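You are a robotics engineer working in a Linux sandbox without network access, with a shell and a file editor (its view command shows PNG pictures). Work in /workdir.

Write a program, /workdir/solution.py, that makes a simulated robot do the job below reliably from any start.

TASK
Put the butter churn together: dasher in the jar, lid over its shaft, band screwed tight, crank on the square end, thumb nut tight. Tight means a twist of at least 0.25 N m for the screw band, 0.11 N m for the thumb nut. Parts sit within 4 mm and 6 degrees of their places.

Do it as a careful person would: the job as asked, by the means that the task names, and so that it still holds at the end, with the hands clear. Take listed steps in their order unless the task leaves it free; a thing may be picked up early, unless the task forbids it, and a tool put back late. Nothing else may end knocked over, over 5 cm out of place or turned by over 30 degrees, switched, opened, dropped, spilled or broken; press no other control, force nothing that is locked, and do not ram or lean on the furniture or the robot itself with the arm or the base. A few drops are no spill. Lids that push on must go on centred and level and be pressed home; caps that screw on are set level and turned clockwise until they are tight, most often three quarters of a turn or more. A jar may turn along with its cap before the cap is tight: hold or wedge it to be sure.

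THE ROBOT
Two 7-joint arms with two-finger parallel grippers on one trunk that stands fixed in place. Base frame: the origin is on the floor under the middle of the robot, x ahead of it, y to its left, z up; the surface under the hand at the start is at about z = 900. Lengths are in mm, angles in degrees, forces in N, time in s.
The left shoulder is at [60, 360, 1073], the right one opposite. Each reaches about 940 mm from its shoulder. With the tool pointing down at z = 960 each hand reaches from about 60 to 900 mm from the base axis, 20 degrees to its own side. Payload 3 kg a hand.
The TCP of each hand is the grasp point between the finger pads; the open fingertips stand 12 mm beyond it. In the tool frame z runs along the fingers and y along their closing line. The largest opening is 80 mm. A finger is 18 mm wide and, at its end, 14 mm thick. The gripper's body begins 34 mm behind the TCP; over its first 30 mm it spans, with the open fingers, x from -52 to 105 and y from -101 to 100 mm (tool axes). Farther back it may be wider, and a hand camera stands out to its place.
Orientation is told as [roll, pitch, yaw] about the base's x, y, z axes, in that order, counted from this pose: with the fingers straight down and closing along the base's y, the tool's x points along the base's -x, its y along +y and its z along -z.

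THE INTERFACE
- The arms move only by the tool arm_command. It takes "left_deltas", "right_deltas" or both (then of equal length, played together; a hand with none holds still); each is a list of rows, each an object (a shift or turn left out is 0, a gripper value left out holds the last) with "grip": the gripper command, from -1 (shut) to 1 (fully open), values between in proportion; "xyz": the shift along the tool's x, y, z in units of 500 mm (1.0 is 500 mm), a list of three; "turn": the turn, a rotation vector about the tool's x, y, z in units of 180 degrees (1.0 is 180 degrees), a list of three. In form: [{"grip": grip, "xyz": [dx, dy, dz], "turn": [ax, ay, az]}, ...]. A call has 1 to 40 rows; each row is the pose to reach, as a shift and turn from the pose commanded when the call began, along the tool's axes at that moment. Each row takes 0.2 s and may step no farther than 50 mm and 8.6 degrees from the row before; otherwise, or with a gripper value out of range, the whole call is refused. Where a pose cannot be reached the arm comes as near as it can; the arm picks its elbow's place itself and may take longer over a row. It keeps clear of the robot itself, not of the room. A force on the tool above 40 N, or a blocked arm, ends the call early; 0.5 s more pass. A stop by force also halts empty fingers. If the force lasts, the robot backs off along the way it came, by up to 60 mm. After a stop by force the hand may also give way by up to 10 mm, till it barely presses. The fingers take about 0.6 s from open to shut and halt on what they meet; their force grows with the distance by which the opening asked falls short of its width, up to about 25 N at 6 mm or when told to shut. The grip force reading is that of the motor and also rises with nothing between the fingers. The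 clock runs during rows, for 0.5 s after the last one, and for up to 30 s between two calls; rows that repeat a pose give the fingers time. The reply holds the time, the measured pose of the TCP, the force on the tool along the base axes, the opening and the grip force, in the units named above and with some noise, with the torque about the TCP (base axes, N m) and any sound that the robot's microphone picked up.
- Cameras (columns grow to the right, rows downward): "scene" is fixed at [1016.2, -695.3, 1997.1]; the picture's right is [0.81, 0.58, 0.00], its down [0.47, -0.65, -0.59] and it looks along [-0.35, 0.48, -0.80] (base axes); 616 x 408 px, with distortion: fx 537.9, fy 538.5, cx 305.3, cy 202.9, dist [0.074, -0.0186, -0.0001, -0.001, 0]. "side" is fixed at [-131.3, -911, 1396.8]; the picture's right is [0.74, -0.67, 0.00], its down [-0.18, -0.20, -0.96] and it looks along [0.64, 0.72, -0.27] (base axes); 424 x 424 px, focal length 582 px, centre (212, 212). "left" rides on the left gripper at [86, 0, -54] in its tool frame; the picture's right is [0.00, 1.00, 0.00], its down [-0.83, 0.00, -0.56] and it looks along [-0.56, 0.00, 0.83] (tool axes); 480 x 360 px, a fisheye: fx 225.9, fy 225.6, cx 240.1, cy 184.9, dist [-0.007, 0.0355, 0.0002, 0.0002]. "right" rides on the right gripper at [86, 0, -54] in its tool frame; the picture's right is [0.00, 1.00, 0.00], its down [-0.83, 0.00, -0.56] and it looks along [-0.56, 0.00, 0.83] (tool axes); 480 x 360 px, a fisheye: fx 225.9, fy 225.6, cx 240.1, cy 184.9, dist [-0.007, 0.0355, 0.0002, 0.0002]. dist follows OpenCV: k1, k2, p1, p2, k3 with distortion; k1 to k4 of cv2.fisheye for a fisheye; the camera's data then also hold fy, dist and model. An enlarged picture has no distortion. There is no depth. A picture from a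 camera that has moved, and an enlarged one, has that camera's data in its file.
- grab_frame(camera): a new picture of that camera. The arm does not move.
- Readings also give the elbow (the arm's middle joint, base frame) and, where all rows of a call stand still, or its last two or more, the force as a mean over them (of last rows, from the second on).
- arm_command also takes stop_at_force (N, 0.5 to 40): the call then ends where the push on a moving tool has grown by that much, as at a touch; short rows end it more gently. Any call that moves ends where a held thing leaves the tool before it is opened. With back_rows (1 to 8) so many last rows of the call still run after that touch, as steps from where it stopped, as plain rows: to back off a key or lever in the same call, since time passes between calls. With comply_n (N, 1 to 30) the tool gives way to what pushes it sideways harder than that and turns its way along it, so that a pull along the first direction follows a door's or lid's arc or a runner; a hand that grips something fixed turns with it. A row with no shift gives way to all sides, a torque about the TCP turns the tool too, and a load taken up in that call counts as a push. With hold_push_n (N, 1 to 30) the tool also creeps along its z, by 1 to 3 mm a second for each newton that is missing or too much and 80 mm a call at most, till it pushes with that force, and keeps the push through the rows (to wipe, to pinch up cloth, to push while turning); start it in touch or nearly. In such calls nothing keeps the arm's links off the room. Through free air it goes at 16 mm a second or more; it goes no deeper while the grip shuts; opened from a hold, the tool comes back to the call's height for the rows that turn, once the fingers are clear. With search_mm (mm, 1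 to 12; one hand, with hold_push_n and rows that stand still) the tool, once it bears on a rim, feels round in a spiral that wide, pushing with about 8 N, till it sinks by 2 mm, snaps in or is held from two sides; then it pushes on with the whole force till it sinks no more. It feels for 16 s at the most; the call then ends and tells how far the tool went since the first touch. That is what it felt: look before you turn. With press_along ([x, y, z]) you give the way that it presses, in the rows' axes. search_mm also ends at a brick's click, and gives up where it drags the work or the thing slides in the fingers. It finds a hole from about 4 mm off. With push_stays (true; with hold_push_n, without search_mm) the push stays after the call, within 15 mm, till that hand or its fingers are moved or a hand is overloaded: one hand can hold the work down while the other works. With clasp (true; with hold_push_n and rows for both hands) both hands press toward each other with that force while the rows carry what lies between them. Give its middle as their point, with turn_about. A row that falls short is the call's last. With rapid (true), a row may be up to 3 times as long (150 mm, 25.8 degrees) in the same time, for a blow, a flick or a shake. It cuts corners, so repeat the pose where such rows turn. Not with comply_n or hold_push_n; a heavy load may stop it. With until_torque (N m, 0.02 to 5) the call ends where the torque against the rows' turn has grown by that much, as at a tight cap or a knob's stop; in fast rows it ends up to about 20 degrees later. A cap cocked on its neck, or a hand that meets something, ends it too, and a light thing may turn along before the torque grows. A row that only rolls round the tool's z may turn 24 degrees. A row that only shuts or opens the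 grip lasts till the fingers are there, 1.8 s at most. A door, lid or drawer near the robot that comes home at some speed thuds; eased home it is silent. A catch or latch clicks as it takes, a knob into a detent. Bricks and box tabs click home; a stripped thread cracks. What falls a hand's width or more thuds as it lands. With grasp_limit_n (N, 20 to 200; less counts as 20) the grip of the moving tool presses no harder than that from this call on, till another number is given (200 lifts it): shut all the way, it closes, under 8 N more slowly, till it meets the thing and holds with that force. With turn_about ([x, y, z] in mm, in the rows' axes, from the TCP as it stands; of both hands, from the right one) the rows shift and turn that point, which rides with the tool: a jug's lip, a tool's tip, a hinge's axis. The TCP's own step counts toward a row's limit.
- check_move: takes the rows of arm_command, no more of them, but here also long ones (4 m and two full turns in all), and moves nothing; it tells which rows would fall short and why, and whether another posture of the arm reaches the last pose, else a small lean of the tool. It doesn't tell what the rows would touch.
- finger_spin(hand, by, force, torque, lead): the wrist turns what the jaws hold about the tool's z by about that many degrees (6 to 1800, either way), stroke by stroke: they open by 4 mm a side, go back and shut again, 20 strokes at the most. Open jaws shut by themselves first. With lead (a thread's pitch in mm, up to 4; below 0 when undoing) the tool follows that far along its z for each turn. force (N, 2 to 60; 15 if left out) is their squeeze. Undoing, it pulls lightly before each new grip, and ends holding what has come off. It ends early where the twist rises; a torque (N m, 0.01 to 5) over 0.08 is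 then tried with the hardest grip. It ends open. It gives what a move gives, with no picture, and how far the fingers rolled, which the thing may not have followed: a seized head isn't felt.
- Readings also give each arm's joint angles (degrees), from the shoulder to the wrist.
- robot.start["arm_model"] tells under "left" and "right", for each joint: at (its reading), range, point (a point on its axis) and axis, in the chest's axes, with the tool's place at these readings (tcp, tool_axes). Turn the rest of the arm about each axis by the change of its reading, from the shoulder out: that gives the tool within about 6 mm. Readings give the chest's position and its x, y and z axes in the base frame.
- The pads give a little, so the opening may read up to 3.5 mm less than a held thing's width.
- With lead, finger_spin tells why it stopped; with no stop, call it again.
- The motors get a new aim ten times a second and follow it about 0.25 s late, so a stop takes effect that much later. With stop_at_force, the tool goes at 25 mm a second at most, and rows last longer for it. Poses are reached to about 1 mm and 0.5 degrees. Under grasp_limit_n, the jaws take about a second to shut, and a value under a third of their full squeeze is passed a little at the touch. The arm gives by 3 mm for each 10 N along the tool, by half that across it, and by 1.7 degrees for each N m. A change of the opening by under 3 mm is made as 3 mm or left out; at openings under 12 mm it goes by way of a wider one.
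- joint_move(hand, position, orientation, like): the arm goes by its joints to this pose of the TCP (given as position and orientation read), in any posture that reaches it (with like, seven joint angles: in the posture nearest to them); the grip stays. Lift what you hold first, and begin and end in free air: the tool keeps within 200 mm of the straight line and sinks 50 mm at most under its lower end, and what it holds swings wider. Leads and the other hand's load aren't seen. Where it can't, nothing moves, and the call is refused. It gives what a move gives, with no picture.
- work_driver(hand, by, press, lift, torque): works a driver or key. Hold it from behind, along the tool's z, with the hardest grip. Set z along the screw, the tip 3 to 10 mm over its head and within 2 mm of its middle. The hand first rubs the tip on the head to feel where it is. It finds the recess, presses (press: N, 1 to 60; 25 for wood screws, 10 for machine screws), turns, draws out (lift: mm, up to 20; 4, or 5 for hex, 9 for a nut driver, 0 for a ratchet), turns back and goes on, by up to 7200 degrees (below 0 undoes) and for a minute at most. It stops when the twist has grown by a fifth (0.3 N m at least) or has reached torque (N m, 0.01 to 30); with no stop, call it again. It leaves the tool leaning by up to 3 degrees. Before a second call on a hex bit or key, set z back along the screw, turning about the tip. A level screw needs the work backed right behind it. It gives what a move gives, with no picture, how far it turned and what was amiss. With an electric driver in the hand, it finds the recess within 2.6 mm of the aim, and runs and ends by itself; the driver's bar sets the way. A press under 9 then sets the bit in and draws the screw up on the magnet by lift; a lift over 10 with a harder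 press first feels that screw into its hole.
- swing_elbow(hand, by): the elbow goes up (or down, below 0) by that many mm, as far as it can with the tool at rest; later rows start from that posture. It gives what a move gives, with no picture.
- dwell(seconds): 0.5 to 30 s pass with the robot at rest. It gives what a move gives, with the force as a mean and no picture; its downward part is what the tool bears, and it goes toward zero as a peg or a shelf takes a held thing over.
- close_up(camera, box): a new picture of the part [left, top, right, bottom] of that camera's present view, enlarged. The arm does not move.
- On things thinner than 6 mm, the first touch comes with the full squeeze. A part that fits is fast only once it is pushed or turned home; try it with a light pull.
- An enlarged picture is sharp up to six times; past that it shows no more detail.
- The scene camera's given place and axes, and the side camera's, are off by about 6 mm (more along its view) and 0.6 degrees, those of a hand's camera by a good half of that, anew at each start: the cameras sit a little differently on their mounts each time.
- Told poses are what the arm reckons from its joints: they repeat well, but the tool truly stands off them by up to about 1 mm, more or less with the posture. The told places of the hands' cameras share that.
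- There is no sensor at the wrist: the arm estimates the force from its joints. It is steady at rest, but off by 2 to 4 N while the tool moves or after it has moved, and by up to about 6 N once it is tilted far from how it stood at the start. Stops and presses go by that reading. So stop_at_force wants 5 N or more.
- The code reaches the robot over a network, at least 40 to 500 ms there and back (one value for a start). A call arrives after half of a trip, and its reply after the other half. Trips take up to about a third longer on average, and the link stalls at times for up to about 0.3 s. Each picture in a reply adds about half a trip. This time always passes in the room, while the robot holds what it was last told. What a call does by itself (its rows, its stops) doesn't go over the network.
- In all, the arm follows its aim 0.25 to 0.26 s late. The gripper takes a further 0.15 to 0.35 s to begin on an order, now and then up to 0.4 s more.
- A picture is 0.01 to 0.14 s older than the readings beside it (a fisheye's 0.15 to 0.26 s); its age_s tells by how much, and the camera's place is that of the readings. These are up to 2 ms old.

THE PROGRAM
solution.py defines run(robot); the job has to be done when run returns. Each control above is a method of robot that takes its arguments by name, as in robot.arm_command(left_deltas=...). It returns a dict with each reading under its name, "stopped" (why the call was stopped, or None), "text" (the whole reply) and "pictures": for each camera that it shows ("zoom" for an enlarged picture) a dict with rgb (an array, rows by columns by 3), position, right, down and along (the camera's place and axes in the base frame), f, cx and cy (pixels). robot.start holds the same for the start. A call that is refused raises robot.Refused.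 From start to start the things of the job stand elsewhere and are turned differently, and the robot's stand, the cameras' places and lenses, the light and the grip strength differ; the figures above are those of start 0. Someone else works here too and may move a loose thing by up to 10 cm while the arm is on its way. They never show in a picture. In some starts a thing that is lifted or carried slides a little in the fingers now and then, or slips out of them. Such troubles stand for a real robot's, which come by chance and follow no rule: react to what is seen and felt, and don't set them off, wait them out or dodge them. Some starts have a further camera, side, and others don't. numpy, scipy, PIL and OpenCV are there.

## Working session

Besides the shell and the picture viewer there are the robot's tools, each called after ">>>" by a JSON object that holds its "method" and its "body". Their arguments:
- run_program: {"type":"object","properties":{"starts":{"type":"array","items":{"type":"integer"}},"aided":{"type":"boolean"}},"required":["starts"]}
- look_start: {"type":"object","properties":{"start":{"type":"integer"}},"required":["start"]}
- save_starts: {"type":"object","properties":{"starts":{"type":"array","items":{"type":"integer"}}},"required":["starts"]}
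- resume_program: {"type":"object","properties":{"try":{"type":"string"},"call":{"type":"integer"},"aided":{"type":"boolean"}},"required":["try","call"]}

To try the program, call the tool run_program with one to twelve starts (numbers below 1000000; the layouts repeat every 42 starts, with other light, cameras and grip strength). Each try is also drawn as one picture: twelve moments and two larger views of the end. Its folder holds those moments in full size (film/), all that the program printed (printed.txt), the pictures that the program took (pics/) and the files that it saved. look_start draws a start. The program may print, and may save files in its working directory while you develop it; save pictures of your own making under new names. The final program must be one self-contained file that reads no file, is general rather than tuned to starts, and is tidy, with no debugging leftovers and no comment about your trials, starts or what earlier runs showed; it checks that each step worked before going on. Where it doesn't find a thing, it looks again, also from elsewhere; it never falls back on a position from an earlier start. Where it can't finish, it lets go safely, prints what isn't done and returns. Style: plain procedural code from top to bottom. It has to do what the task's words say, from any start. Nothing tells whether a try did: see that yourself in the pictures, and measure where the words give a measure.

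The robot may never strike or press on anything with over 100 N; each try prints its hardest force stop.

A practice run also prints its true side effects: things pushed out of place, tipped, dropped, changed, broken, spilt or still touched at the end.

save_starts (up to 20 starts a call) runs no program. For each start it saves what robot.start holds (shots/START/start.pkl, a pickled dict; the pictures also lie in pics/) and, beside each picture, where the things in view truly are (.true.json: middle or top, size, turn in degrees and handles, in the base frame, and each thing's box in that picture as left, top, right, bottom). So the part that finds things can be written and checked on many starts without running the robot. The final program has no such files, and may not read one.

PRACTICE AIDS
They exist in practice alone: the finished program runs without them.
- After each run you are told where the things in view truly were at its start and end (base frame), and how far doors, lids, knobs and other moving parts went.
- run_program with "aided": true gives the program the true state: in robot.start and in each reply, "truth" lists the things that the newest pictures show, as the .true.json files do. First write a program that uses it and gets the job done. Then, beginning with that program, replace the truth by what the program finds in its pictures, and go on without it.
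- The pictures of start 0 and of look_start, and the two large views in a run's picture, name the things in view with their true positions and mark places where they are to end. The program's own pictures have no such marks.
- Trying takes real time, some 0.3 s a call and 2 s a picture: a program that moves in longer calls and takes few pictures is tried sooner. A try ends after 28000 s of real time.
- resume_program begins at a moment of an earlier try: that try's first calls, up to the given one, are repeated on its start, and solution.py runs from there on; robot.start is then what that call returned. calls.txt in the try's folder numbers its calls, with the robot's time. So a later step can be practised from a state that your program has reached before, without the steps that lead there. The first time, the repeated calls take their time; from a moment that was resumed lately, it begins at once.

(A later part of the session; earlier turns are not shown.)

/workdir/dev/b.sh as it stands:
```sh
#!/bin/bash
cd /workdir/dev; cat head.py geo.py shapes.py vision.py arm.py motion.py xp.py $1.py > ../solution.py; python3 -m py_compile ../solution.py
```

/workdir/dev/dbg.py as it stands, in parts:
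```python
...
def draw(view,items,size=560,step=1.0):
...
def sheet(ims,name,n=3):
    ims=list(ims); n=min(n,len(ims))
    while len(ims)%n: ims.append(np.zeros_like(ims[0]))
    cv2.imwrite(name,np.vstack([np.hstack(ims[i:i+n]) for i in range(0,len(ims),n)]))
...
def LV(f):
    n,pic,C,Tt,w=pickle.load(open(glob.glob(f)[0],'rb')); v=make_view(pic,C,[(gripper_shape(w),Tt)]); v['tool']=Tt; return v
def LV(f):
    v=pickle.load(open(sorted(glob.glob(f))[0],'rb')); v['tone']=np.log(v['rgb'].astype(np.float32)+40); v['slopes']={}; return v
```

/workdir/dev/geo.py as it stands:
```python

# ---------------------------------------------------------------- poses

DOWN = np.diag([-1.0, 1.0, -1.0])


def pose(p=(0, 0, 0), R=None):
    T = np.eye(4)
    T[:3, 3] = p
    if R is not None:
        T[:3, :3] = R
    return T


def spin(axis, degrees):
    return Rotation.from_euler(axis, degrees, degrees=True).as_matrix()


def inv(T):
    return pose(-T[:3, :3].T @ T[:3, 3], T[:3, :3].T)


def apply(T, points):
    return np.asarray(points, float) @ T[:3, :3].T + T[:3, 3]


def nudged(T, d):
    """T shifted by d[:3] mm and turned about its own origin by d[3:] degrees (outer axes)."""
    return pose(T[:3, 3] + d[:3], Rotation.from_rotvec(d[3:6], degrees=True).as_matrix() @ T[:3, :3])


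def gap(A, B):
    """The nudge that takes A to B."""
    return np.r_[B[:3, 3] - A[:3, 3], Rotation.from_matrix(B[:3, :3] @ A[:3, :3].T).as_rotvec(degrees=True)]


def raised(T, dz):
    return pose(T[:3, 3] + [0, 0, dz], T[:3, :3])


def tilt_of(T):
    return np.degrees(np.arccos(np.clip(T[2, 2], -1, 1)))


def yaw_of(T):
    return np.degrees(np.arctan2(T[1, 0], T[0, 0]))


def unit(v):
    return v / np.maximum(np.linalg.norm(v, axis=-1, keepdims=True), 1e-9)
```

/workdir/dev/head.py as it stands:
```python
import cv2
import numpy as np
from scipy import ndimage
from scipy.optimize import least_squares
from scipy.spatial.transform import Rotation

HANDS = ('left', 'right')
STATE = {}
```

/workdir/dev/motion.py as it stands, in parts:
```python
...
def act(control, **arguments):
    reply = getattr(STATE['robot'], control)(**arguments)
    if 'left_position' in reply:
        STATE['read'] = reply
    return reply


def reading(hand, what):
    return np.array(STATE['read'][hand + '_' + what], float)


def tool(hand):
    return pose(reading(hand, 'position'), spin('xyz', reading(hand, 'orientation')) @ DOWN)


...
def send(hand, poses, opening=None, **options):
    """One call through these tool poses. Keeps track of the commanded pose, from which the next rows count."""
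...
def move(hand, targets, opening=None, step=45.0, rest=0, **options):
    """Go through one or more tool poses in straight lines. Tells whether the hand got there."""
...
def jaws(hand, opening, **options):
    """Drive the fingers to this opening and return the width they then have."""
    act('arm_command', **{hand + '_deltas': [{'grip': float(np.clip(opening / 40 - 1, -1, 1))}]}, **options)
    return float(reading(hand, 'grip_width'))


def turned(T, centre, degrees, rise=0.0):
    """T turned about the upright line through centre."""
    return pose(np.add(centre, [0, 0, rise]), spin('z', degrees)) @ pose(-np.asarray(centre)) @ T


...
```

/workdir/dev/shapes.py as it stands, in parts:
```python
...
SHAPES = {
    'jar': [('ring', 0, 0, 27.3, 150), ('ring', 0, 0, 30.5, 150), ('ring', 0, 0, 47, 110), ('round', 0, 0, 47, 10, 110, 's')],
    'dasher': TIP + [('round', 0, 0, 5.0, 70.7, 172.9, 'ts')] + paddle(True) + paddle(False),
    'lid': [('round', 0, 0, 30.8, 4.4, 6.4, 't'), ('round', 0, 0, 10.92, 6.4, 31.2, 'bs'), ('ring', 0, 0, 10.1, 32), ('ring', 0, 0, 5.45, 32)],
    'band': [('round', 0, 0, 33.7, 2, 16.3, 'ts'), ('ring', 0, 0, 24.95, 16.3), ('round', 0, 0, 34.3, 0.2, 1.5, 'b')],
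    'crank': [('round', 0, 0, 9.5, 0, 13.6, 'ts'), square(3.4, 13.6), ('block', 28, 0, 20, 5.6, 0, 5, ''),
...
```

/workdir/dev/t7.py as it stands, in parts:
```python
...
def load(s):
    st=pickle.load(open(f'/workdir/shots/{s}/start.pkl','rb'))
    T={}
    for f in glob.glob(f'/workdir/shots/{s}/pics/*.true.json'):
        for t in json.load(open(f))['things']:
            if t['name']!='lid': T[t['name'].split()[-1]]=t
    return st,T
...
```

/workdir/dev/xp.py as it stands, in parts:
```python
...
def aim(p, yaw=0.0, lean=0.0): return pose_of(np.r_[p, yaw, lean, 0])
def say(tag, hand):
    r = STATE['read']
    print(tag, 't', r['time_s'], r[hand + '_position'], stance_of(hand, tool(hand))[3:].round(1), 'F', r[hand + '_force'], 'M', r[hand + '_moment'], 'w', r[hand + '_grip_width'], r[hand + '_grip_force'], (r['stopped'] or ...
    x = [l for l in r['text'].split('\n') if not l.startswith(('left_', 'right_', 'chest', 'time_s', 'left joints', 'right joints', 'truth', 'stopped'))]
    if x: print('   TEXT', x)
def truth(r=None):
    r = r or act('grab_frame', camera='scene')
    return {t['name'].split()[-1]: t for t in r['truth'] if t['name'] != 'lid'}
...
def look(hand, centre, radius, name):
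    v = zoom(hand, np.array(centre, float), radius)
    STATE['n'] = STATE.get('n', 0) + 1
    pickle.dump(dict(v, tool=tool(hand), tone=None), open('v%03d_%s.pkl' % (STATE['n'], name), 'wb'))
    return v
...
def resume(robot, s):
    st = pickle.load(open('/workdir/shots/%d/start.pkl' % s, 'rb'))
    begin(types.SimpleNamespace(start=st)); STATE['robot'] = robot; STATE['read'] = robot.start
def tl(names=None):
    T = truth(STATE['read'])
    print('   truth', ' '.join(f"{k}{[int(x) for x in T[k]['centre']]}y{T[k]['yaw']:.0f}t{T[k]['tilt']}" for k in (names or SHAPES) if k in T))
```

```bash
cd /workdir; cut -c1-220 runs/013_start20/printed.txt | head -24;  tail -1 runs/013_start20/calls.txt; ls runs/013_start20
```

```text
z0 898.195137956989 900.3309407220039
grip t 286.1 [535.0, 13.8, 1054.6] [159.5 -42.1  -0.3] F [1.2, 2.5, 1.0] M [0.03, 0.2, -0.1] w 67.9 42.6 
push t 287.3 [534.9, 13.8, 1053.5] [159.3 -42.7  -0.5] F [-0.3, -2.5, 24.0] M [-0.17, 0.15, -0.06] w 67.9 43.5 
turn 4 t 288.3 [534.9, 14.4, 1052.8] [156.2 -42.5  -0.6] F [-1.0, 0.1, 21.2] M [-0.07, 0.14, 0.17] w 67.9 42.8 
   truth jar[537, 14, 975]y-27t0 band[537, 14, 1046]y-130t0
turn 8 t 289.4 [534.8, 16.0, 1052.0] [152.  -42.5  -0.6] F [0.4, 1.5, 18.1] M [0.08, -0.01, 0.16] w 67.9 43.1 
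   truth jar[536, 15, 975]y-30t0 band[536, 15, 1046]y-133t0
turn 12 t 290.4 [534.9, 16.6, 1051.7] [147.9 -42.4  -1. ] F [0.0, 3.0, 19.0] M [0.01, -0.05, 0.27] w 67.9 42.7 
   truth jar[537, 16, 975]y-33t0 band[537, 16, 1046]y-136t0
turn 16 t 291.4 [535.7, 16.7, 1051.4] [143.3 -42.3  -1.3] F [3.3, 4.6, 19.9] M [0.0, 0.04, 0.18] w 67.9 42.8 
   truth jar[538, 16, 975]y-37t0 band[538, 16, 1046]y-140t0
open t 293.1 [535.7, 16.7, 1051.3] [143.4 -42.4  -1.3] F [0.5, 1.8, 1.5] M [0.08, 0.15, -0.05] w 79.8 0.0 
   truth jar[538, 16, 975]y-37t0 band[538, 16, 1046]y-140t0
locate crank [ 580.25 -322.47  898.2 ] yaw 19.2 tilt 0.0 score 0.82 sup 0.44
locate crank [ 580.64 -322.52  898.2 ] yaw 19.4 tilt 0.0 score 0.74 sup 0.54
gripped t 303.6 [580.8, -321.9, 912.9] [19.3 -0.1  0. ] F [0.3, 2.0, 0.3] M [-0.2, -0.06, 0.19] w 22.4 0.2 stopped in row 1 (right hand): the force on the tool passed its limit at 40 N (the readings are from after the
   TEXT ['stops so far: 1, the hardest at 40 N']
in hand crank [-1.79 -1.23 -3.17  0.77  0.83 -0.64] score 0.23 sup 0.41
locate dasher [537.76  16.68 904.9 ] yaw 49.9 tilt 0.0 score 0.44 sup 0.51
   truth dasher[537, 16, 1006]y50t0 crank[606, -313, 921]y19t0
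locate dasher [538.34  16.85 904.9 ] yaw 46.8 tilt 0.0 score 0.48 sup 0.59
seat t 315.6 [538.8, 18.2, 1089.5] [46.6 -0.3  0.1] F [-0.4, 0.5, 0.5] M [0.03, -0.01, 0.17] w 22.4 0.1 
   TEXT ['stops so far: 1, the hardest at 40 N']
left [ 0.6   0.72 -3.   -0.08  0.21 -0.07]
221 315.8 s close_up
calls.txt
film
film.png
pics
printed.txt
solution.py
state.pkl
v001_crank.pkl
v002_crank.pkl
v003_h_crank.pkl
v004_tip.pkl
v005_tip.pkl
v006_crank_on.pkl
```

```bash
cd /workdir/dev && cat > e12.py <<'EOF'
def qs(): print('   q', reading('left', 'joint angles'), reading('right', 'joint angles'))
def run(robot):
    resume(robot, 20)
    STATE['mounts'] = pickle.load(open('/workdir/runs/005_start20/mount.pkl', 'rb'))
    h, b = 'right', 'left'; c = np.array([538, 16, 0]); act('grab_frame', camera='scene')
    move(h, raised(tool(h), 60), 80)
    g = aim([c[0], c[1], 1038 + 13], 80, 42) @ pose([0, 0, -3])
    move(h, [raised(g @ pose([0, 0, -70]), 30), g @ pose([0, 0, -70])], rest=1); qs()
    look(h, c + [0, 0, 1030], 60, 'side')
    move(h, g); jaws(h, 0); say('grip', h)
    yb = -75; u = spin('z', yb)[:, 0]
    w = lambda d, z=990: aim(c - u * (39.5 + d) + [0, 0, z], yb, 62)
    move(b, [w(120, 1200), w(60, 1040), w(30)], 80, rest=1); say('near', b); qs()
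    look(b, c + [0, 0, 1000], 70, 'sideb')
    move(b, w(-8), step=2, stop_at_force=5); say('touch', b); say('     ', h); tl(['jar', 'band'])
    print('d', (c - tool(b)[:3, 3]) @ u)
    T = tool(b); STATE['aims'][b] = (T, 6)
    send(b, [pose(T[:3, 3] + u * 5, T[:3, :3])] * 2); say('push', b); say('     ', h); tl(['jar', 'band'])
    for a in range(2, 17, 2):
        STATE['aims'][h] = (turned(g, c, -a + 2), 6)
        send(h, [turned(g, c, -a)] * 2); say('turn %d' % a, h); say('     ', b); tl(['jar', 'band']) 
    jaws(h, 80); say('open', h); say('     ', b); tl(['jar', 'band'])
    jaws(b, 0); say('shut', b); tl(['jar', 'band'])
    move(b, [w(60, 1040), w(120, 1200)], 80)
EOF
./b.sh e12
```

```text
(no output)
```

>>> {"method": "resume_program", "body": {"try": "013_start20", "call": 221, "aided": true}}

```text
start 20: the program ran to its end; ended at 349 s after 21 calls; force stops 1, the hardest at 40 N; side effects: churn dasher is still touched; churn band is still touched; picture: runs/014_start20/film.png
truly, at the start (base frame, mm): churn jar middle [537.0, 13.0, 975.0], turned 52.0 degrees; wooden dasher middle [661.0, 24.0, 999.0], turned 143.0 degrees; churn lid middle [550.0, 129.0, 916.0], turned -97.0 degrees; crank middle [606.0, -314.0, 921.0], turned 20.0 degrees; screw band middle [547.0, -232.0, 908.0], turned 21.0 degrees; thumb nut middle [527.0, -127.0, 907.0], turned 67.0 degrees; measuring cup middle [820.0, 190.0, 926.0], turned -15.0 degrees; sponge middle [800.0, 360.0, 916.0]; mesh strainer middle [770.0, -291.0, 1018.0], turned -38.0 degrees; spoon middle [810.0, 70.0, 909.0], turned 10.0 degrees; lid middle [980.0, 90.0, 1031.0], turned -55.0 degrees; mixing bowl middle [811.0, -324.0, 974.0], turned -90.0 degrees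; heavy cream carton middle [980.0, 90.0, 966.0], turned -55.0 degrees; top drawer middle [695.0, 125.0, 778.0], slid to 0.0 (shut 0.0, open 465.0); raisin dish middle [980.0, 210.0, 923.0], turned -90.0 degrees; salt shaker middle [766.0, -444.0, 935.0], turned -90.0 degrees
truly, at the end (base frame, mm): churn jar middle [540.0, -9.0, 979.0], turned -57.0 degrees; wooden dasher middle [540.0, -6.0, 1009.0], turned 44.0 degrees; churn lid middle [538.0, -1.0, 1064.0], turned -116.0 degrees; crank middle [606.0, -313.0, 921.0], turned 19.0 degrees; screw band middle [538.0, -3.0, 1049.0], turned -161.0 degrees; thumb nut middle [527.0, -127.0, 907.0], turned 67.0 degrees; top drawer middle [695.0, 125.0, 778.0], slid to 0.0 (shut 0.0, open 465.0); measuring cup middle [820.0, 190.0, 926.0], turned -15.0 degrees; spoon middle [810.0, 70.0, 909.0], turned 10.0 degrees; mesh strainer middle [770.0, -291.0, 1018.0], turned -38.0 degrees; mixing bowl middle [811.0, -324.0, 974.0], turned -90.0 degrees; lid middle [980.0, 90.0, 1031.0], turned -55.0 degrees
truly, parts that move: top drawer slides from 0 (shut) to 465 (open) mm: 0 at the start, 0 to 0 on the way, 0 at the end; left pantry cupboard door turns from 0 (shut) to 108 (open) degrees: 0 at the start, 0 to 0 on the way, 0 at the end; second drawer slides from 0 (shut) to 465 (open) mm: 0 at the start, 0 to 0 on the way, 0 at the end
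39, 13, 1046]y-146t0
turn 8 t 338.6 [537.7, 12.2, 1053.7] [72.7 41.7 -0.7] F [0.6, -5.1, 1.4] M [-0.17, 0.02, -0.02] w 67.9 42.4 
   TEXT ['stops so far: 1, the hardest at 40 N']
      t 338.6 [528.5, 49.2, 989.7] [-75.3  62.   -0. ] F [-3.9, 4.5, -0.1] M [-0.22, -0.03, -0.45] w 80.1 0.3 
   TEXT ['stops so far: 1, the hardest at 40 N']
   truth jar[539, 13, 975]y-45t0 band[539, 13, 1046]y-148t0
turn 10 t 339.6 [537.9, 12.3, 1053.6] [70.6 41.8 -0.5] F [0.6, -4.2, 0.6] M [-0.2, -0.17, 0.03] w 67.9 42.8 
   TEXT ['stops so far: 1, the hardest at 40 N']
      t 339.6 [528.9, 49.3, 989.7] [-75.2  62.    0. ] F [-3.2, 4.6, 0.2] M [-0.12, 0.05, -0.32] w 80.1 0.1 
   TEXT ['stops so far: 1, the hardest at 40 N']
   truth jar[539, 13, 975]y-47t0 band[539, 13, 1046]y-150t0
turn 12 t 340.6 [537.8, 12.5, 1053.8] [68.8 41.7 -0.6] F [0.6, -4.6, 0.2] M [-0.08, -0.01, 0.2] w 67.9 42.8 
   TEXT ['stops so far: 1, the hardest at 40 N']
      t 340.6 [528.6, 49.4, 989.7] [-75.4  62.   -0. ] F [-3.7, 5.5, -0.5] M [-0.23, -0.01, -0.45] w 80.1 0.3 
   TEXT ['stops so far: 1, the hardest at 40 N']
   truth jar[538, 13, 975]y-48t0 band[538, 14, 1046]y-152t0
turn 14 t 341.6 [538.0, 12.4, 1053.8] [66.6 41.7 -0.5] F [0.0, -4.6, -0.4] M [-0.21, -0.11, 0.18] w 67.9 42.5 
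   TEXT ['stops so far: 1, the hardest at 40 N']
      t 341.6 [528.8, 49.3, 989.8] [-75.3  62.   -0. ] F [-3.7, 5.2, -0.7] M [-0.15, 0.03, -0.32] w 80.1 0.3 
   TEXT ['stops so far: 1, the hardest at 40 N']
   truth jar[538, 13, 975]y-50t0 band[539, 14, 1046]y-154t0
turn 16 t 342.6 [537.7, 12.1, 1053.8] [64.7 41.9 -0.6] F [0.9, -3.7, -0.5] M [-0.13, -0.03, 0.18] w 67.9 42.3 
   TEXT ['stops so far: 1, the hardest at 40 N']
      t 342.6 [528.8, 49.2, 989.7] [-75.3  62.   -0. ] F [-3.1, 4.0, -0.1] M [0.09, 0.04, -0.39] w 80.1 0.2 
   TEXT ['stops so far: 1, the hardest at 40 N']
   truth jar[538, 13, 975]y-52t0 band[538, 13, 1046]y-156t0
open t 345.1 [537.5, 11.1, 1053.7] [65.  42.1 -0.6] F [-0.9, 2.5, 0.3] M [-0.05, 0.06, -0.04] w 79.8 0.1 
   TEXT ['stops so far: 1, the hardest at 40 N']
      t 345.1 [529.1, 48.1, 989.5] [-75.2  62.    0.2] F [-1.0, 2.5, 0.1] M [0.1, -0.04, -0.23] w 80.1 0.1 
   TEXT ['stops so far: 1, the hardest at 40 N']
   truth jar[539, 12, 975]y-52t0 band[539, 12, 1046]y-156t0
shut t 346.8 [530.0, 51.1, 989.5] [-75.3  62.    0.5] F [-0.5, 8.0, 0.0] M [0.06, -0.01, -0.19] w 0.0 33.1 
   TEXT ['stops so far: 1, the hardest at 40 N']
   truth jar[541, -11, 978]y-56t5 band[540, -5, 1049]y-160t5
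```

```bash
cd /workdir; cut -c1-200 runs/014_start20/printed.txt | grep -v "stops so far" | head -24;  tail -1 runs/014_start20/calls.txt
```

```text
   q [ 105.7   38.3 -148.1  121.5   19.3   92.2  -27.5] [ 23.5  -6.8   5.9 129.8  53.5  40.7 -87.6]
grip t 323.0 [537.5, 14.2, 1053.6] [80.2 41.8 -0.3] F [0.0, -0.2, 0.2] M [-0.06, -0.09, 0.06] w 67.9 43.0 
near t 328.7 [519.1, 84.4, 990.7] [-75.1  62.    0.2] F [4.1, 0.1, -0.6] M [-0.13, 0.36, -0.61] w 80.1 0.1 
   q [ 112.5   13.   -92.9  141.9  104.3   57.  -133. ] [ 26.1   2.4   8.8 126.5  58.6  33.1 -91. ]
touch t 333.4 [527.6, 51.9, 989.7] [-75.1  62.    0.1] F [0.7, 1.0, 0.2] M [0.22, 0.29, -0.16] w 80.1 0.0 stopped in row 19 (left hand): the force on the tool changed by as much as was asked; the comm
      t 333.4 [538.0, 13.7, 1053.4] [80.3 41.8 -0.5] F [0.6, -2.5, 1.5] M [-0.15, -0.11, -0.02] w 67.9 43.2 stopped in row 19 (left hand): the force on the tool changed by as much as was asked; the co
   truth jar[538, 15, 975]y-38t0 band[538, 15, 1046]y-141t0
d 37.36845523284376
push t 334.5 [528.9, 50.3, 989.4] [-74.9  62.   -0.1] F [-4.0, 7.5, 0.5] M [-0.14, 0.06, -0.13] w 80.1 0.1 
      t 334.5 [538.6, 12.4, 1053.5] [80.3 41.8 -0.5] F [1.7, -4.6, 1.6] M [-0.23, -0.11, 0.04] w 67.9 42.4 
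   truth jar[539, 14, 975]y-38t0 band[539, 14, 1046]y-141t0
turn 2 t 335.5 [537.9, 11.9, 1053.5] [78.8 41.8 -0.5] F [2.3, -4.3, 0.9] M [-0.08, 0.05, 0.22] w 67.9 43.1 
      t 335.5 [528.6, 49.8, 989.4] [-75.4  62.   -0. ] F [-3.9, 7.0, -0.1] M [-0.22, 0.2, -0.4] w 80.1 0.1 
   truth jar[539, 13, 975]y-39t0 band[539, 13, 1046]y-142t0
turn 4 t 336.5 [538.0, 11.6, 1053.5] [76.6 41.7 -0.5] F [1.4, -3.0, -0.1] M [0.07, -0.06, -0.01] w 67.9 42.7 
      t 336.5 [528.4, 49.6, 989.5] [-75.4  62.    0.1] F [-4.9, 6.3, -0.3] M [-0.21, 0.09, -0.2] w 80.1 0.3 
   truth jar[539, 13, 975]y-41t0 band[539, 13, 1046]y-144t0
turn 6 t 337.5 [538.3, 12.1, 1053.7] [74.7 41.5 -0.5] F [0.7, -4.5, -0.2] M [-0.06, -0.04, 0.08] w 67.9 43.1 
      t 337.5 [528.9, 49.4, 989.9] [-75.3  62.    0.1] F [-3.5, 4.5, 0.1] M [-0.11, 0.0, -0.32] w 80.1 0.3 
   truth jar[539, 13, 975]y-43t0 band[539, 13, 1046]y-146t0
turn 8 t 338.6 [537.7, 12.2, 1053.7] [72.7 41.7 -0.7] F [0.6, -5.1, 1.4] M [-0.17, 0.02, -0.02] w 67.9 42.4 
      t 338.6 [528.5, 49.2, 989.7] [-75.3  62.   -0. ] F [-3.9, 4.5, -0.1] M [-0.22, -0.03, -0.45] w 80.1 0.3 
   truth jar[539, 13, 975]y-45t0 band[539, 13, 1046]y-148t0
turn 10 t 339.6 [537.9, 12.3, 1053.6] [70.6 41.8 -0.5] F [0.6, -4.2, 0.6] M [-0.2, -0.17, 0.03] w 67.9 42.8 
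242 348.7 s arm_command
```

```bash
cd /workdir/dev && cat > t8.py <<'EOF'
exec(open('/workdir/dev/dbg.py').read())
a=LV('/workdir/runs/014_start20/v001*'); b=LV('/workdir/runs/014_start20/v002*')
J=pose([538,16,900])
sheet([draw(a,[],700),draw(b,[],700)],'/workdir/v/a.png')
EOF
python3 t8.py; ls ../runs/014_start20/film
```

```text
00_281s.png
01_281s.png
02_300s.png
03_300s.png
04_316s.png
05_316s.png
06_316s.png
07_316s.png
08_333s.png
09_333s.png
10_349s.png
11_349s.png
```

View /workdir/v/a.png

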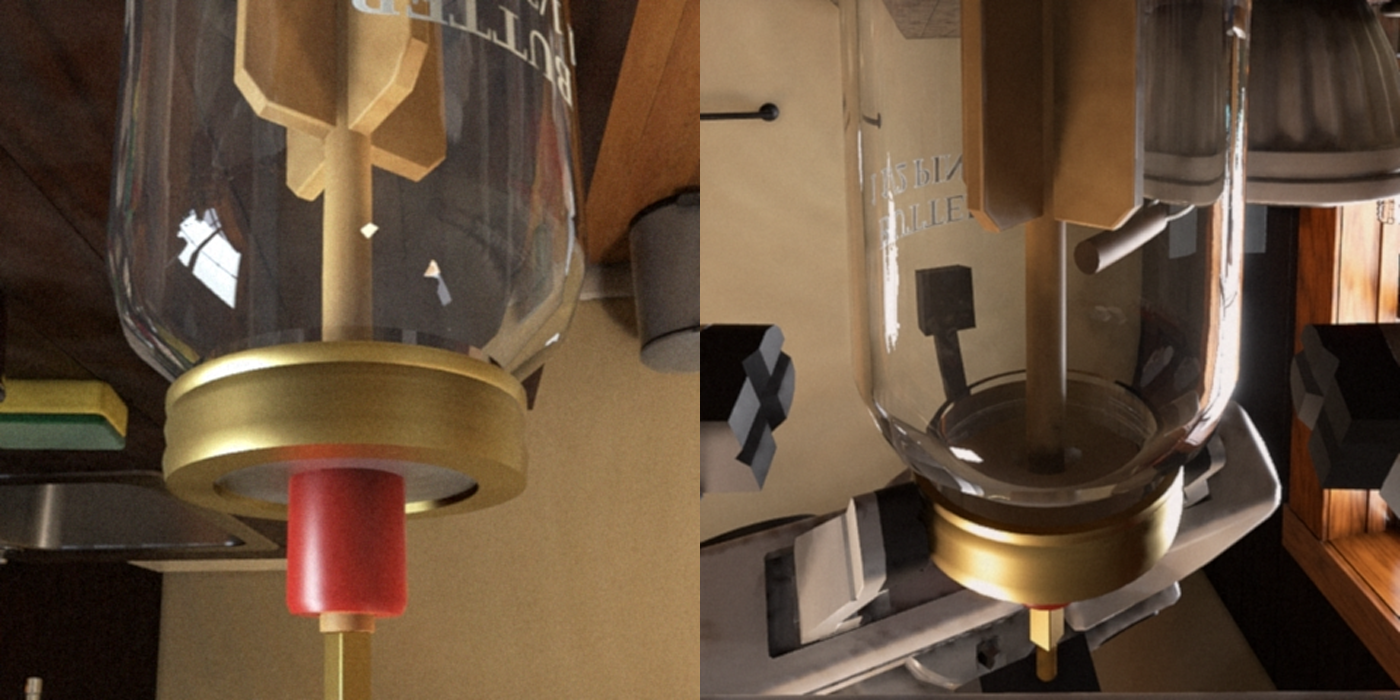

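View /workdir/runs/014_start20/film.png

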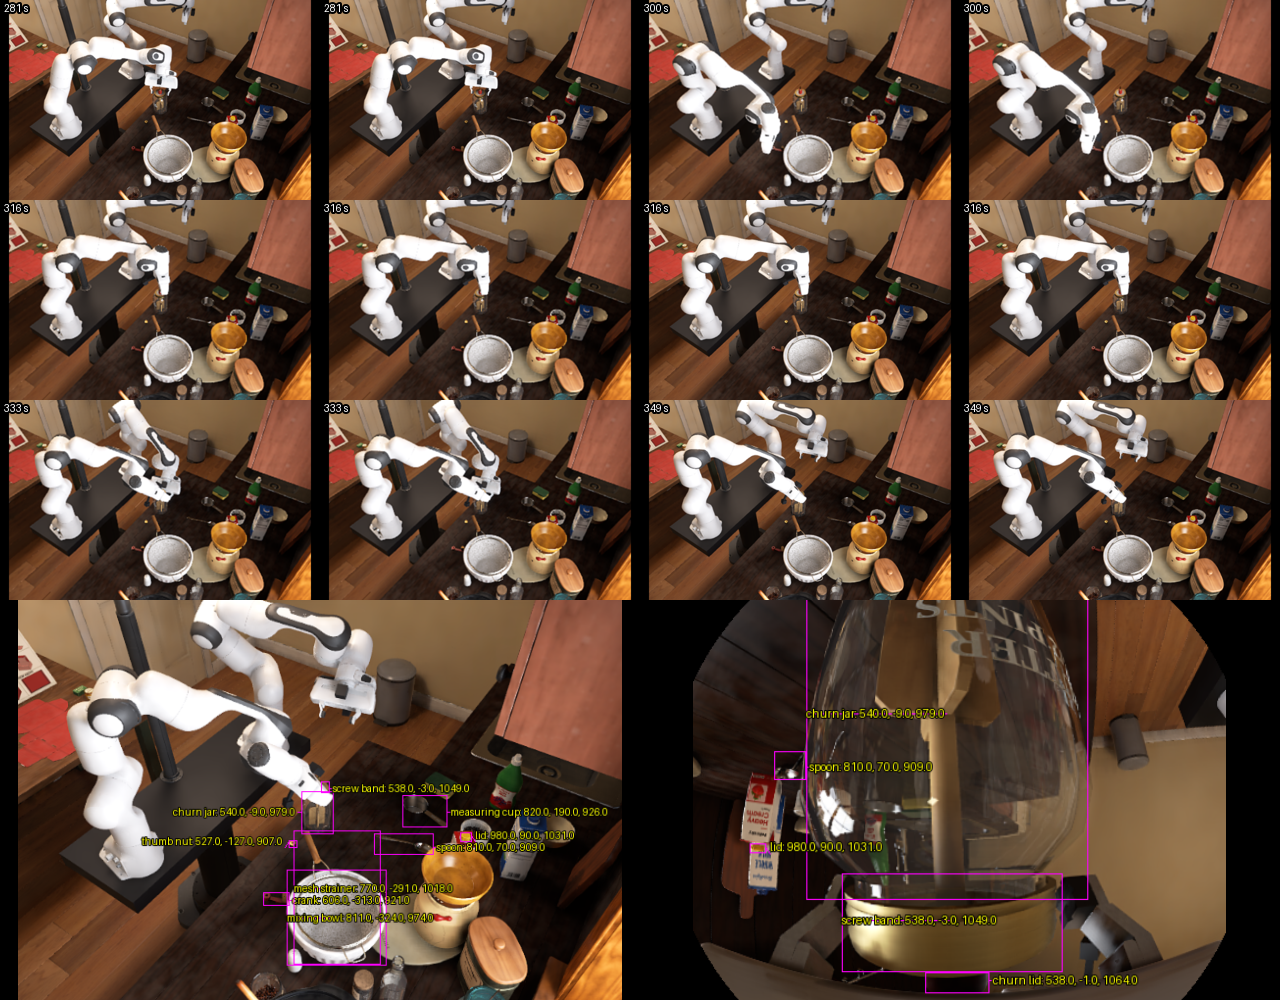

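```bash
cd /workdir/dev && sed -i "s/'truth', 'stopped'))\]/'truth', 'stopped', 'stops so'))]/" xp.py && cat > e13.py <<'EOF'
def run(robot):
    resume(robot, 20)
    h = 'right'; c = np.array([538, 16, 0]); act('grab_frame', camera='scene')
    move(h, raised(tool(h), 60), 52)
    g = aim([c[0], c[1], 1054.3], 150, -45) @ pose([8, 0, -11])
    move(h, [raised(g, 90), raised(g, 8)], rest=1)
    move(h, raised(g, -6), step=1.5, stop_at_force=5); say('touch', h); print(gap(g, tool(h)))
    look(h, c + [0, 0, 1054], 50, 'press')
    g = raised(g, gap(g, tool(h))[2]); move(h, raised(g, 2)); move(h, raised(g, 2)); say('free', h)
    for dz in (5, 9, 12):
        send(h, [raised(g, -dz)] * 2); STATE['aims'][h] = (raised(g, -dz), 6); say('push %d' % dz, h)
    g = raised(g, -12)
    for a in range(4, 29, 4):
        STATE['aims'][h] = (turned(g, c, -a + 4), 6)
        send(h, [turned(g, c, -a)] * 2); say('turn %d' % a, h); tl(['jar', 'band']) 
    STATE['aims'][h] = (turned(g, c, -a), 6)
    send(h, [turned(raised(g, 20), c, -a)] * 2); say('up', h); tl(['jar', 'band'])
EOF
./b.sh e13
```

```text
(no output)
```

>>> {"method": "resume_program", "body": {"try": "013_start20", "call": 221, "aided": true}}

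```text
start 20: the program ran to its end; ended at 337 s after 18 calls; force stops 0; side effects: none; picture: runs/015_start20/film.png
truly, at the start (base frame, mm): churn jar middle [537.0, 13.0, 975.0], turned 52.0 degrees; wooden dasher middle [661.0, 24.0, 999.0], turned 143.0 degrees; churn lid middle [550.0, 129.0, 916.0], turned -97.0 degrees; crank middle [606.0, -314.0, 921.0], turned 20.0 degrees; screw band middle [547.0, -232.0, 908.0], turned 21.0 degrees; thumb nut middle [527.0, -127.0, 907.0], turned 67.0 degrees; measuring cup middle [820.0, 190.0, 926.0], turned -15.0 degrees; sponge middle [800.0, 360.0, 916.0]; mesh strainer middle [770.0, -291.0, 1018.0], turned -38.0 degrees; spoon middle [810.0, 70.0, 909.0], turned 10.0 degrees; lid middle [980.0, 90.0, 1031.0], turned -55.0 degrees; mixing bowl middle [811.0, -324.0, 974.0], turned -90.0 degrees; heavy cream carton middle [980.0, 90.0, 966.0], turned -55.0 degrees; top drawer middle [695.0, 125.0, 778.0], slid to 0.0 (shut 0.0, open 465.0); raisin dish middle [980.0, 210.0, 923.0], turned -90.0 degrees; salt shaker middle [766.0, -444.0, 935.0], turned -90.0 degrees
truly, at the end (base frame, mm): churn jar middle [538.0, 16.0, 975.0], turned -38.0 degrees; wooden dasher middle [537.0, 16.0, 1006.0], turned 50.0 degrees; churn lid middle [537.0, 16.0, 1061.0], turned -97.0 degrees; crank middle [606.0, -313.0, 921.0], turned 19.0 degrees; screw band middle [538.0, 16.0, 1046.0], turned -141.0 degrees; thumb nut middle [527.0, -127.0, 907.0], turned 67.0 degrees; measuring cup middle [820.0, 190.0, 926.0], turned -15.0 degrees; spoon middle [810.0, 70.0, 909.0], turned 10.0 degrees; top drawer middle [695.0, 125.0, 778.0], slid to 0.0 (shut 0.0, open 465.0); mesh strainer middle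 [770.0, -291.0, 1018.0], turned -38.0 degrees; mixing bowl middle [811.0, -324.0, 974.0], turned -90.0 degrees
truly, parts that move: top drawer slides from 0 (shut) to 465 (open) mm: 0 at the start, 0 to 0 on the way, 0 at the end
touch t 323.9 [536.3, 16.9, 1069.5] [149.8 -45.   -0.2] F [1.3, 0.2, 1.9] M [0.01, 0.34, 0.12] w 52.5 0.1 stopped in row 8 (right hand): the force on the tool changed by as much as was asked; the commanded pose now l
[ 0.14 -0.16  1.76  0.12 -0.07 -0.06]
free t 325.7 [536.1, 16.8, 1071.5] [149.8 -45.   -0.3] F [0.1, 0.9, 0.2] M [-0.01, 0.25, -0.03] w 52.5 0.1 
push 5 t 326.8 [536.0, 17.2, 1069.1] [150.  -45.5   0.1] F [0.7, 0.2, 11.5] M [-0.01, 0.22, -0.08] w 52.5 0.0 
push 9 t 327.9 [535.6, 19.0, 1069.1] [150.  -45.6  -0.1] F [1.5, 1.7, 18.6] M [-0.11, 0.16, -0.03] w 52.5 0.1 
push 12 t 328.9 [535.4, 18.9, 1069.0] [149.9 -45.5  -0.2] F [2.0, 1.5, 24.0] M [-0.19, 0.26, 0.0] w 52.5 0.1 
turn 4 t 329.9 [535.5, 19.4, 1069.0] [146.1 -45.8  -0.2] F [1.9, 2.5, 23.8] M [-0.32, 0.23, -0.14] w 52.5 0.0 
   truth jar[538, 16, 975]y-37t0 band[538, 16, 1046]y-140t0
turn 8 t 330.9 [536.0, 19.0, 1069.0] [142.2 -45.5  -0.2] F [1.8, -0.7, 24.0] M [0.0, 0.09, -0.02] w 52.5 0.3 
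   truth jar[538, 16, 975]y-37t0 band[538, 16, 1046]y-140t0
turn 12 t 332.0 [535.8, 19.0, 1069.0] [138.2 -45.7  -0.2] F [1.1, 1.6, 23.1] M [-0.03, 0.21, -0.08] w 52.5 0.0 
   truth jar[538, 16, 975]y-37t0 band[538, 16, 1046]y-140t0
turn 16 t 333.0 [536.1, 19.5, 1069.0] [134.  -45.8  -0.2] F [1.4, 2.3, 24.3] M [-0.17, 0.27, -0.02] w 52.5 0.1 
   truth jar[538, 16, 975]y-37t0 band[538, 16, 1046]y-140t0
turn 20 t 334.0 [536.8, 19.2, 1068.9] [130.3 -45.4  -0.3] F [1.6, -0.8, 24.7] M [-0.09, 0.32, 0.24] w 52.5 0.0 
   truth jar[538, 16, 975]y-37t0 band[538, 16, 1046]y-140t0
turn 24 t 335.0 [536.3, 19.3, 1068.9] [126.3 -45.5  -0.2] F [2.2, 0.6, 24.3] M [-0.16, 0.35, 0.1] w 52.5 0.0 
   truth jar[538, 16, 975]y-38t0 band[538, 16, 1046]y-141t0
turn 28 t 336.0 [536.2, 19.8, 1068.9] [122.2 -45.6  -0.2] F [0.1, 1.0, 24.6] M [0.07, 0.21, 0.11] w 52.5 0.3 
   truth jar[538, 16, 975]y-38t0 band[538, 16, 1046]y-141t0
up t 337.0 [536.9, 17.4, 1076.8] [122.4 -45.3   0.6] F [-0.6, 0.5, -1.0] M [0.1, -0.04, 0.1] w 52.5 0.0 
   truth jar[538, 16, 975]y-38t0 band[538, 16, 1046]y-141t0
```

```bash
cd /workdir/dev && cat > t8.py <<'EOF'
exec(open('/workdir/dev/dbg.py').read())
a=LV('/workdir/runs/015_start20/v001*')
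b=cv2.imread(sorted(glob.glob('/workdir/runs/015_start20/film/*'))[-2]); print(b.shape)
b=cv2.resize(b[120:260,250:390],(700,700),interpolation=cv2.INTER_CUBIC)
sheet([draw(a,[],700),b],'/workdir/v/a.png')
EOF
python3 t8.py; ls /workdir/v; ls ../runs/006_start20
```

```text
(400, 640, 3)
a.png
m1.png
m2.png
calls.txt
film
film.png
pics
printed.txt
solution.py
tl1.pkl
tl2.pkl
tl3.pkl
tl4.pkl
v001_hand0_80.pkl
v002_hand-90_80.pkl
v003_hand-90_20.pkl
v004_hand-180_20.pkl
```

View /workdir/v/a.png

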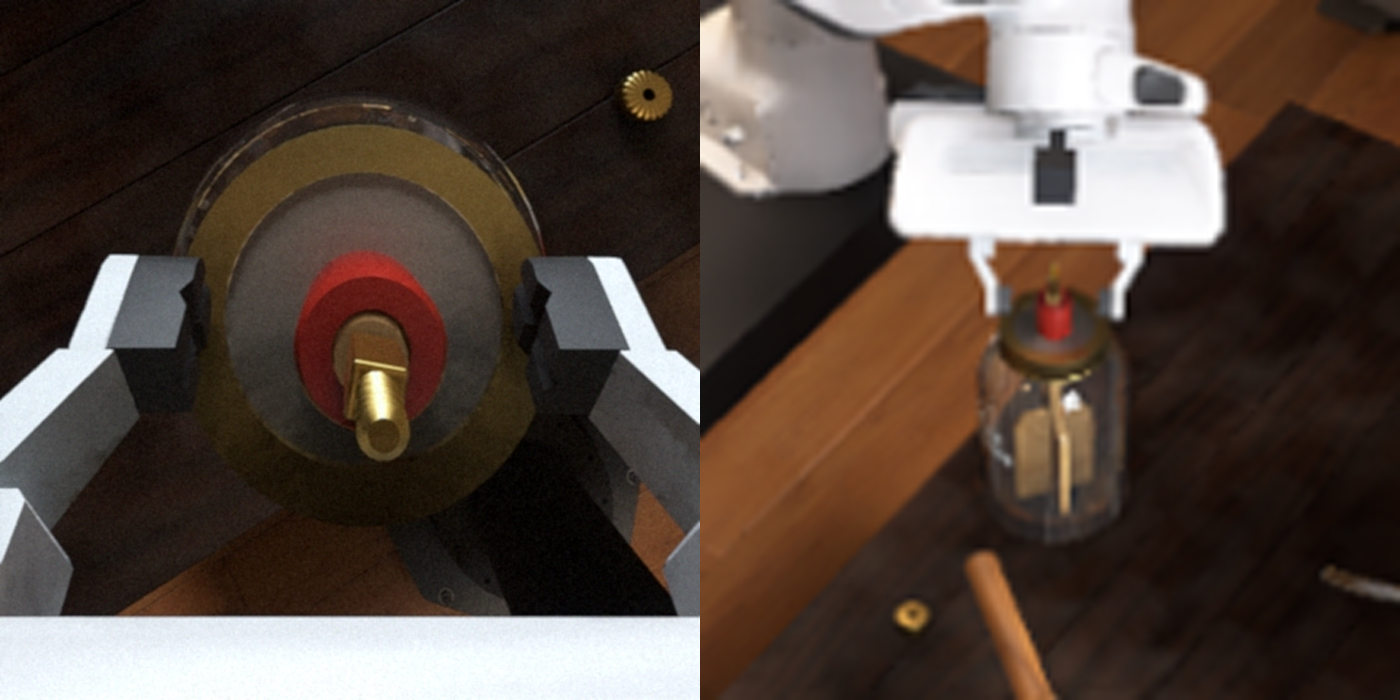

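```bash
cd /workdir/dev && grep -h "gripped" ../runs/00[345]*/printed.txt | cut -c1-200; cat > e14.py <<'EOF'
def rel():
    T = truth(STATE['read']); return (T['band']['yaw'] - T['jar']['yaw'] + 180) % 360 - 180
def run(robot):
    resume(robot, 20)
    h = 'right'; c = np.array([538, 16, 0.]); act('grab_frame', camera='scene')
    move(h, raised(tool(h), 60), 80)
    for k, push in enumerate((14, 18, 22, 26)):
        c[:2] = truth(STATE['read'])['jar']['centre'][:2]
        g = aim([c[0], c[1], 1038 + 18], 160, -42) @ pose([0, 0, -3])
        if k == 0: move(h, raised(g, 90))
        move(h, raised(g, 10)); move(h, g); jaws(h, 0); say('grip', h)
        down = (g[:3, :3].T @ [0, 0, -1]).tolist()
        send(h, [g] * 4 + [turned(g, c, -2.5 * i) for i in range(1, 17)], hold_push_n=push, press_along=down); say('turn', h); tl(['jar', 'band'])
        m = reading(h, 'moment'); f = reading(h, 'force')
        jaws(h, 80); print('twist', m - reading(h, 'moment'), f - reading(h, 'force'), rel())
        move(h, raised(tool(h), 12))
EOF
./b.sh e14
```

```text
gripped t 52.4 [661.4, 22.6, 1068.2] [-0.4, 0.3, 0.0] F [0.5, 0.0, 0.1] M [0.01, 0.15, 0.05] w 8.8 42.6 stopped: None
gripped t 94.0 [550.6, 127.6, 924.0] [-0.2, -0.1, -89.5] F [2.7, -1.1, 0.2] M [0.02, 0.3, -0.09] w 21.3 43.1 stopped: None
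```

>>> {"method": "resume_program", "body": {"try": "013_start20", "call": 221, "aided": true}}

```text
start 20: the program ran to its end; ended at 368 s after 27 calls; force stops 0; side effects: none; picture: runs/016_start20/film.png
truly, at the start (base frame, mm): churn jar middle [537.0, 13.0, 975.0], turned 52.0 degrees; wooden dasher middle [661.0, 24.0, 999.0], turned 143.0 degrees; churn lid middle [550.0, 129.0, 916.0], turned -97.0 degrees; crank middle [606.0, -314.0, 921.0], turned 20.0 degrees; screw band middle [547.0, -232.0, 908.0], turned 21.0 degrees; thumb nut middle [527.0, -127.0, 907.0], turned 67.0 degrees; measuring cup middle [820.0, 190.0, 926.0], turned -15.0 degrees; sponge middle [800.0, 360.0, 916.0]; mesh strainer middle [770.0, -291.0, 1018.0], turned -38.0 degrees; spoon middle [810.0, 70.0, 909.0], turned 10.0 degrees; lid middle [980.0, 90.0, 1031.0], turned -55.0 degrees; mixing bowl middle [811.0, -324.0, 974.0], turned -90.0 degrees; heavy cream carton middle [980.0, 90.0, 966.0], turned -55.0 degrees; top drawer middle [695.0, 125.0, 778.0], slid to 0.0 (shut 0.0, open 465.0); raisin dish middle [980.0, 210.0, 923.0], turned -90.0 degrees; salt shaker middle [766.0, -444.0, 935.0], turned -90.0 degrees
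truly, at the end (base frame, mm): churn jar middle [540.0, 23.0, 975.0], turned -179.0 degrees; wooden dasher middle [540.0, 22.0, 1006.0], turned -90.0 degrees; churn lid middle [540.0, 23.0, 1061.0], turned 122.0 degrees; crank middle [606.0, -313.0, 921.0], turned 19.0 degrees; screw band middle [540.0, 23.0, 1046.0], turned 77.0 degrees; thumb nut middle [527.0, -127.0, 907.0], turned 67.0 degrees; top drawer middle [695.0, 125.0, 778.0], slid to 0.0 (shut 0.0, open 465.0); measuring cup middle [820.0, 190.0, 926.0], turned -15.0 degrees; spoon middle [810.0, 70.0, 909.0], turned 10.0 degrees; mesh strainer middle [770.0, -291.0, 1018.0], turned -38.0 degrees; mixing bowl middle [811.0, -324.0, 974.0], turned -90.0 degrees; lid middle [980.0, 90.0, 1031.0], turned -55.0 degrees; sponge middle [800.0, 360.0, 916.0]
truly, parts that move: top drawer slides from 0 (shut) to 465 (open) mm: 0 at the start, 0 to 0 on the way, 0 at the end
grip t 324.9 [536.1, 16.2, 1058.4] [160.  -42.    0.2] F [1.4, 0.5, 0.4] M [0.06, 0.17, 0.11] w 67.9 42.0 
turn t 329.5 [536.6, 18.6, 1056.3] [120.1 -42.   -0.4] F [0.3, 2.8, 10.8] M [-0.06, 0.27, 0.21] w 67.9 42.3 
   truth jar[538, 17, 975]y-74t0 band[538, 17, 1046]y-177t0
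twist [-0.08  0.13  0.17] [0.1 0.  9.3] -103.0
grip t 336.7 [536.0, 17.7, 1058.6] [159.9 -41.9   0. ] F [0.3, 2.7, 0.2] M [0.0, 0.1, 0.1] w 67.9 42.7 
turn t 341.4 [536.8, 20.4, 1055.7] [120.4 -42.2  -0.4] F [1.1, 3.2, 16.8] M [-0.06, 0.16, 0.32] w 67.9 42.9 
   truth jar[538, 19, 975]y-110t0 band[538, 19, 1046]y147t0
twist [-0.07  0.07  0.24] [ 1.2  1.7 17.2] -103.0
grip t 348.2 [536.0, 19.8, 1057.7] [160.2 -41.9   0.4] F [-0.8, 2.8, 0.9] M [0.17, 0.19, 0.08] w 67.5 42.8 
turn t 352.9 [537.0, 22.2, 1054.5] [120.  -42.3  -1. ] F [2.6, 2.3, 23.0] M [-0.04, 0.18, 0.35] w 67.5 43.2 
   truth jar[539, 20, 975]y-145t0 band[539, 20, 1046]y111t0
twist [-0.15 -0.1   0.46] [ 0.9  1.  21.7] -104.0
grip t 359.9 [537.0, 20.7, 1058.0] [159.9 -42.   -0.1] F [1.4, 4.3, 1.1] M [0.08, 0.29, -0.07] w 67.5 42.8 
turn t 364.5 [538.2, 24.4, 1051.8] [120.3 -42.4  -0.7] F [-0.6, 2.4, 27.7] M [0.04, 0.26, 0.6] w 67.5 42.9 
   truth jar[540, 23, 975]y-179t0 band[540, 23, 1046]y77t0
twist [-0.14  0.2   0.33] [ 0.4  0.6 26.3] -104.0
```

```bash
cd /workdir/dev && tail -1 ../runs/016_start20/calls.txt; cat > t8.py <<'EOF'
exec(open('/workdir/dev/dbg.py').read())
V=[LV('/workdir/runs/013_start20/v00%d*'%i) for i in (1,2,4,5)]
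C=pose([580.4,-322.5,898.2],spin('z',19.3))
D=pose([537.8,16.7,904.9],spin('z',50))
sheet([draw(V[0],[(SHAPES['crank'],C)],700),draw(V[1],[],700),draw(V[2],[(SHAPES['dasher'][:4],D)],700),draw(V[3],[],700)],'/workdir/v/a.png',2)
EOF
python3 t8.py
```

```text
248 367.5 s arm_command
```

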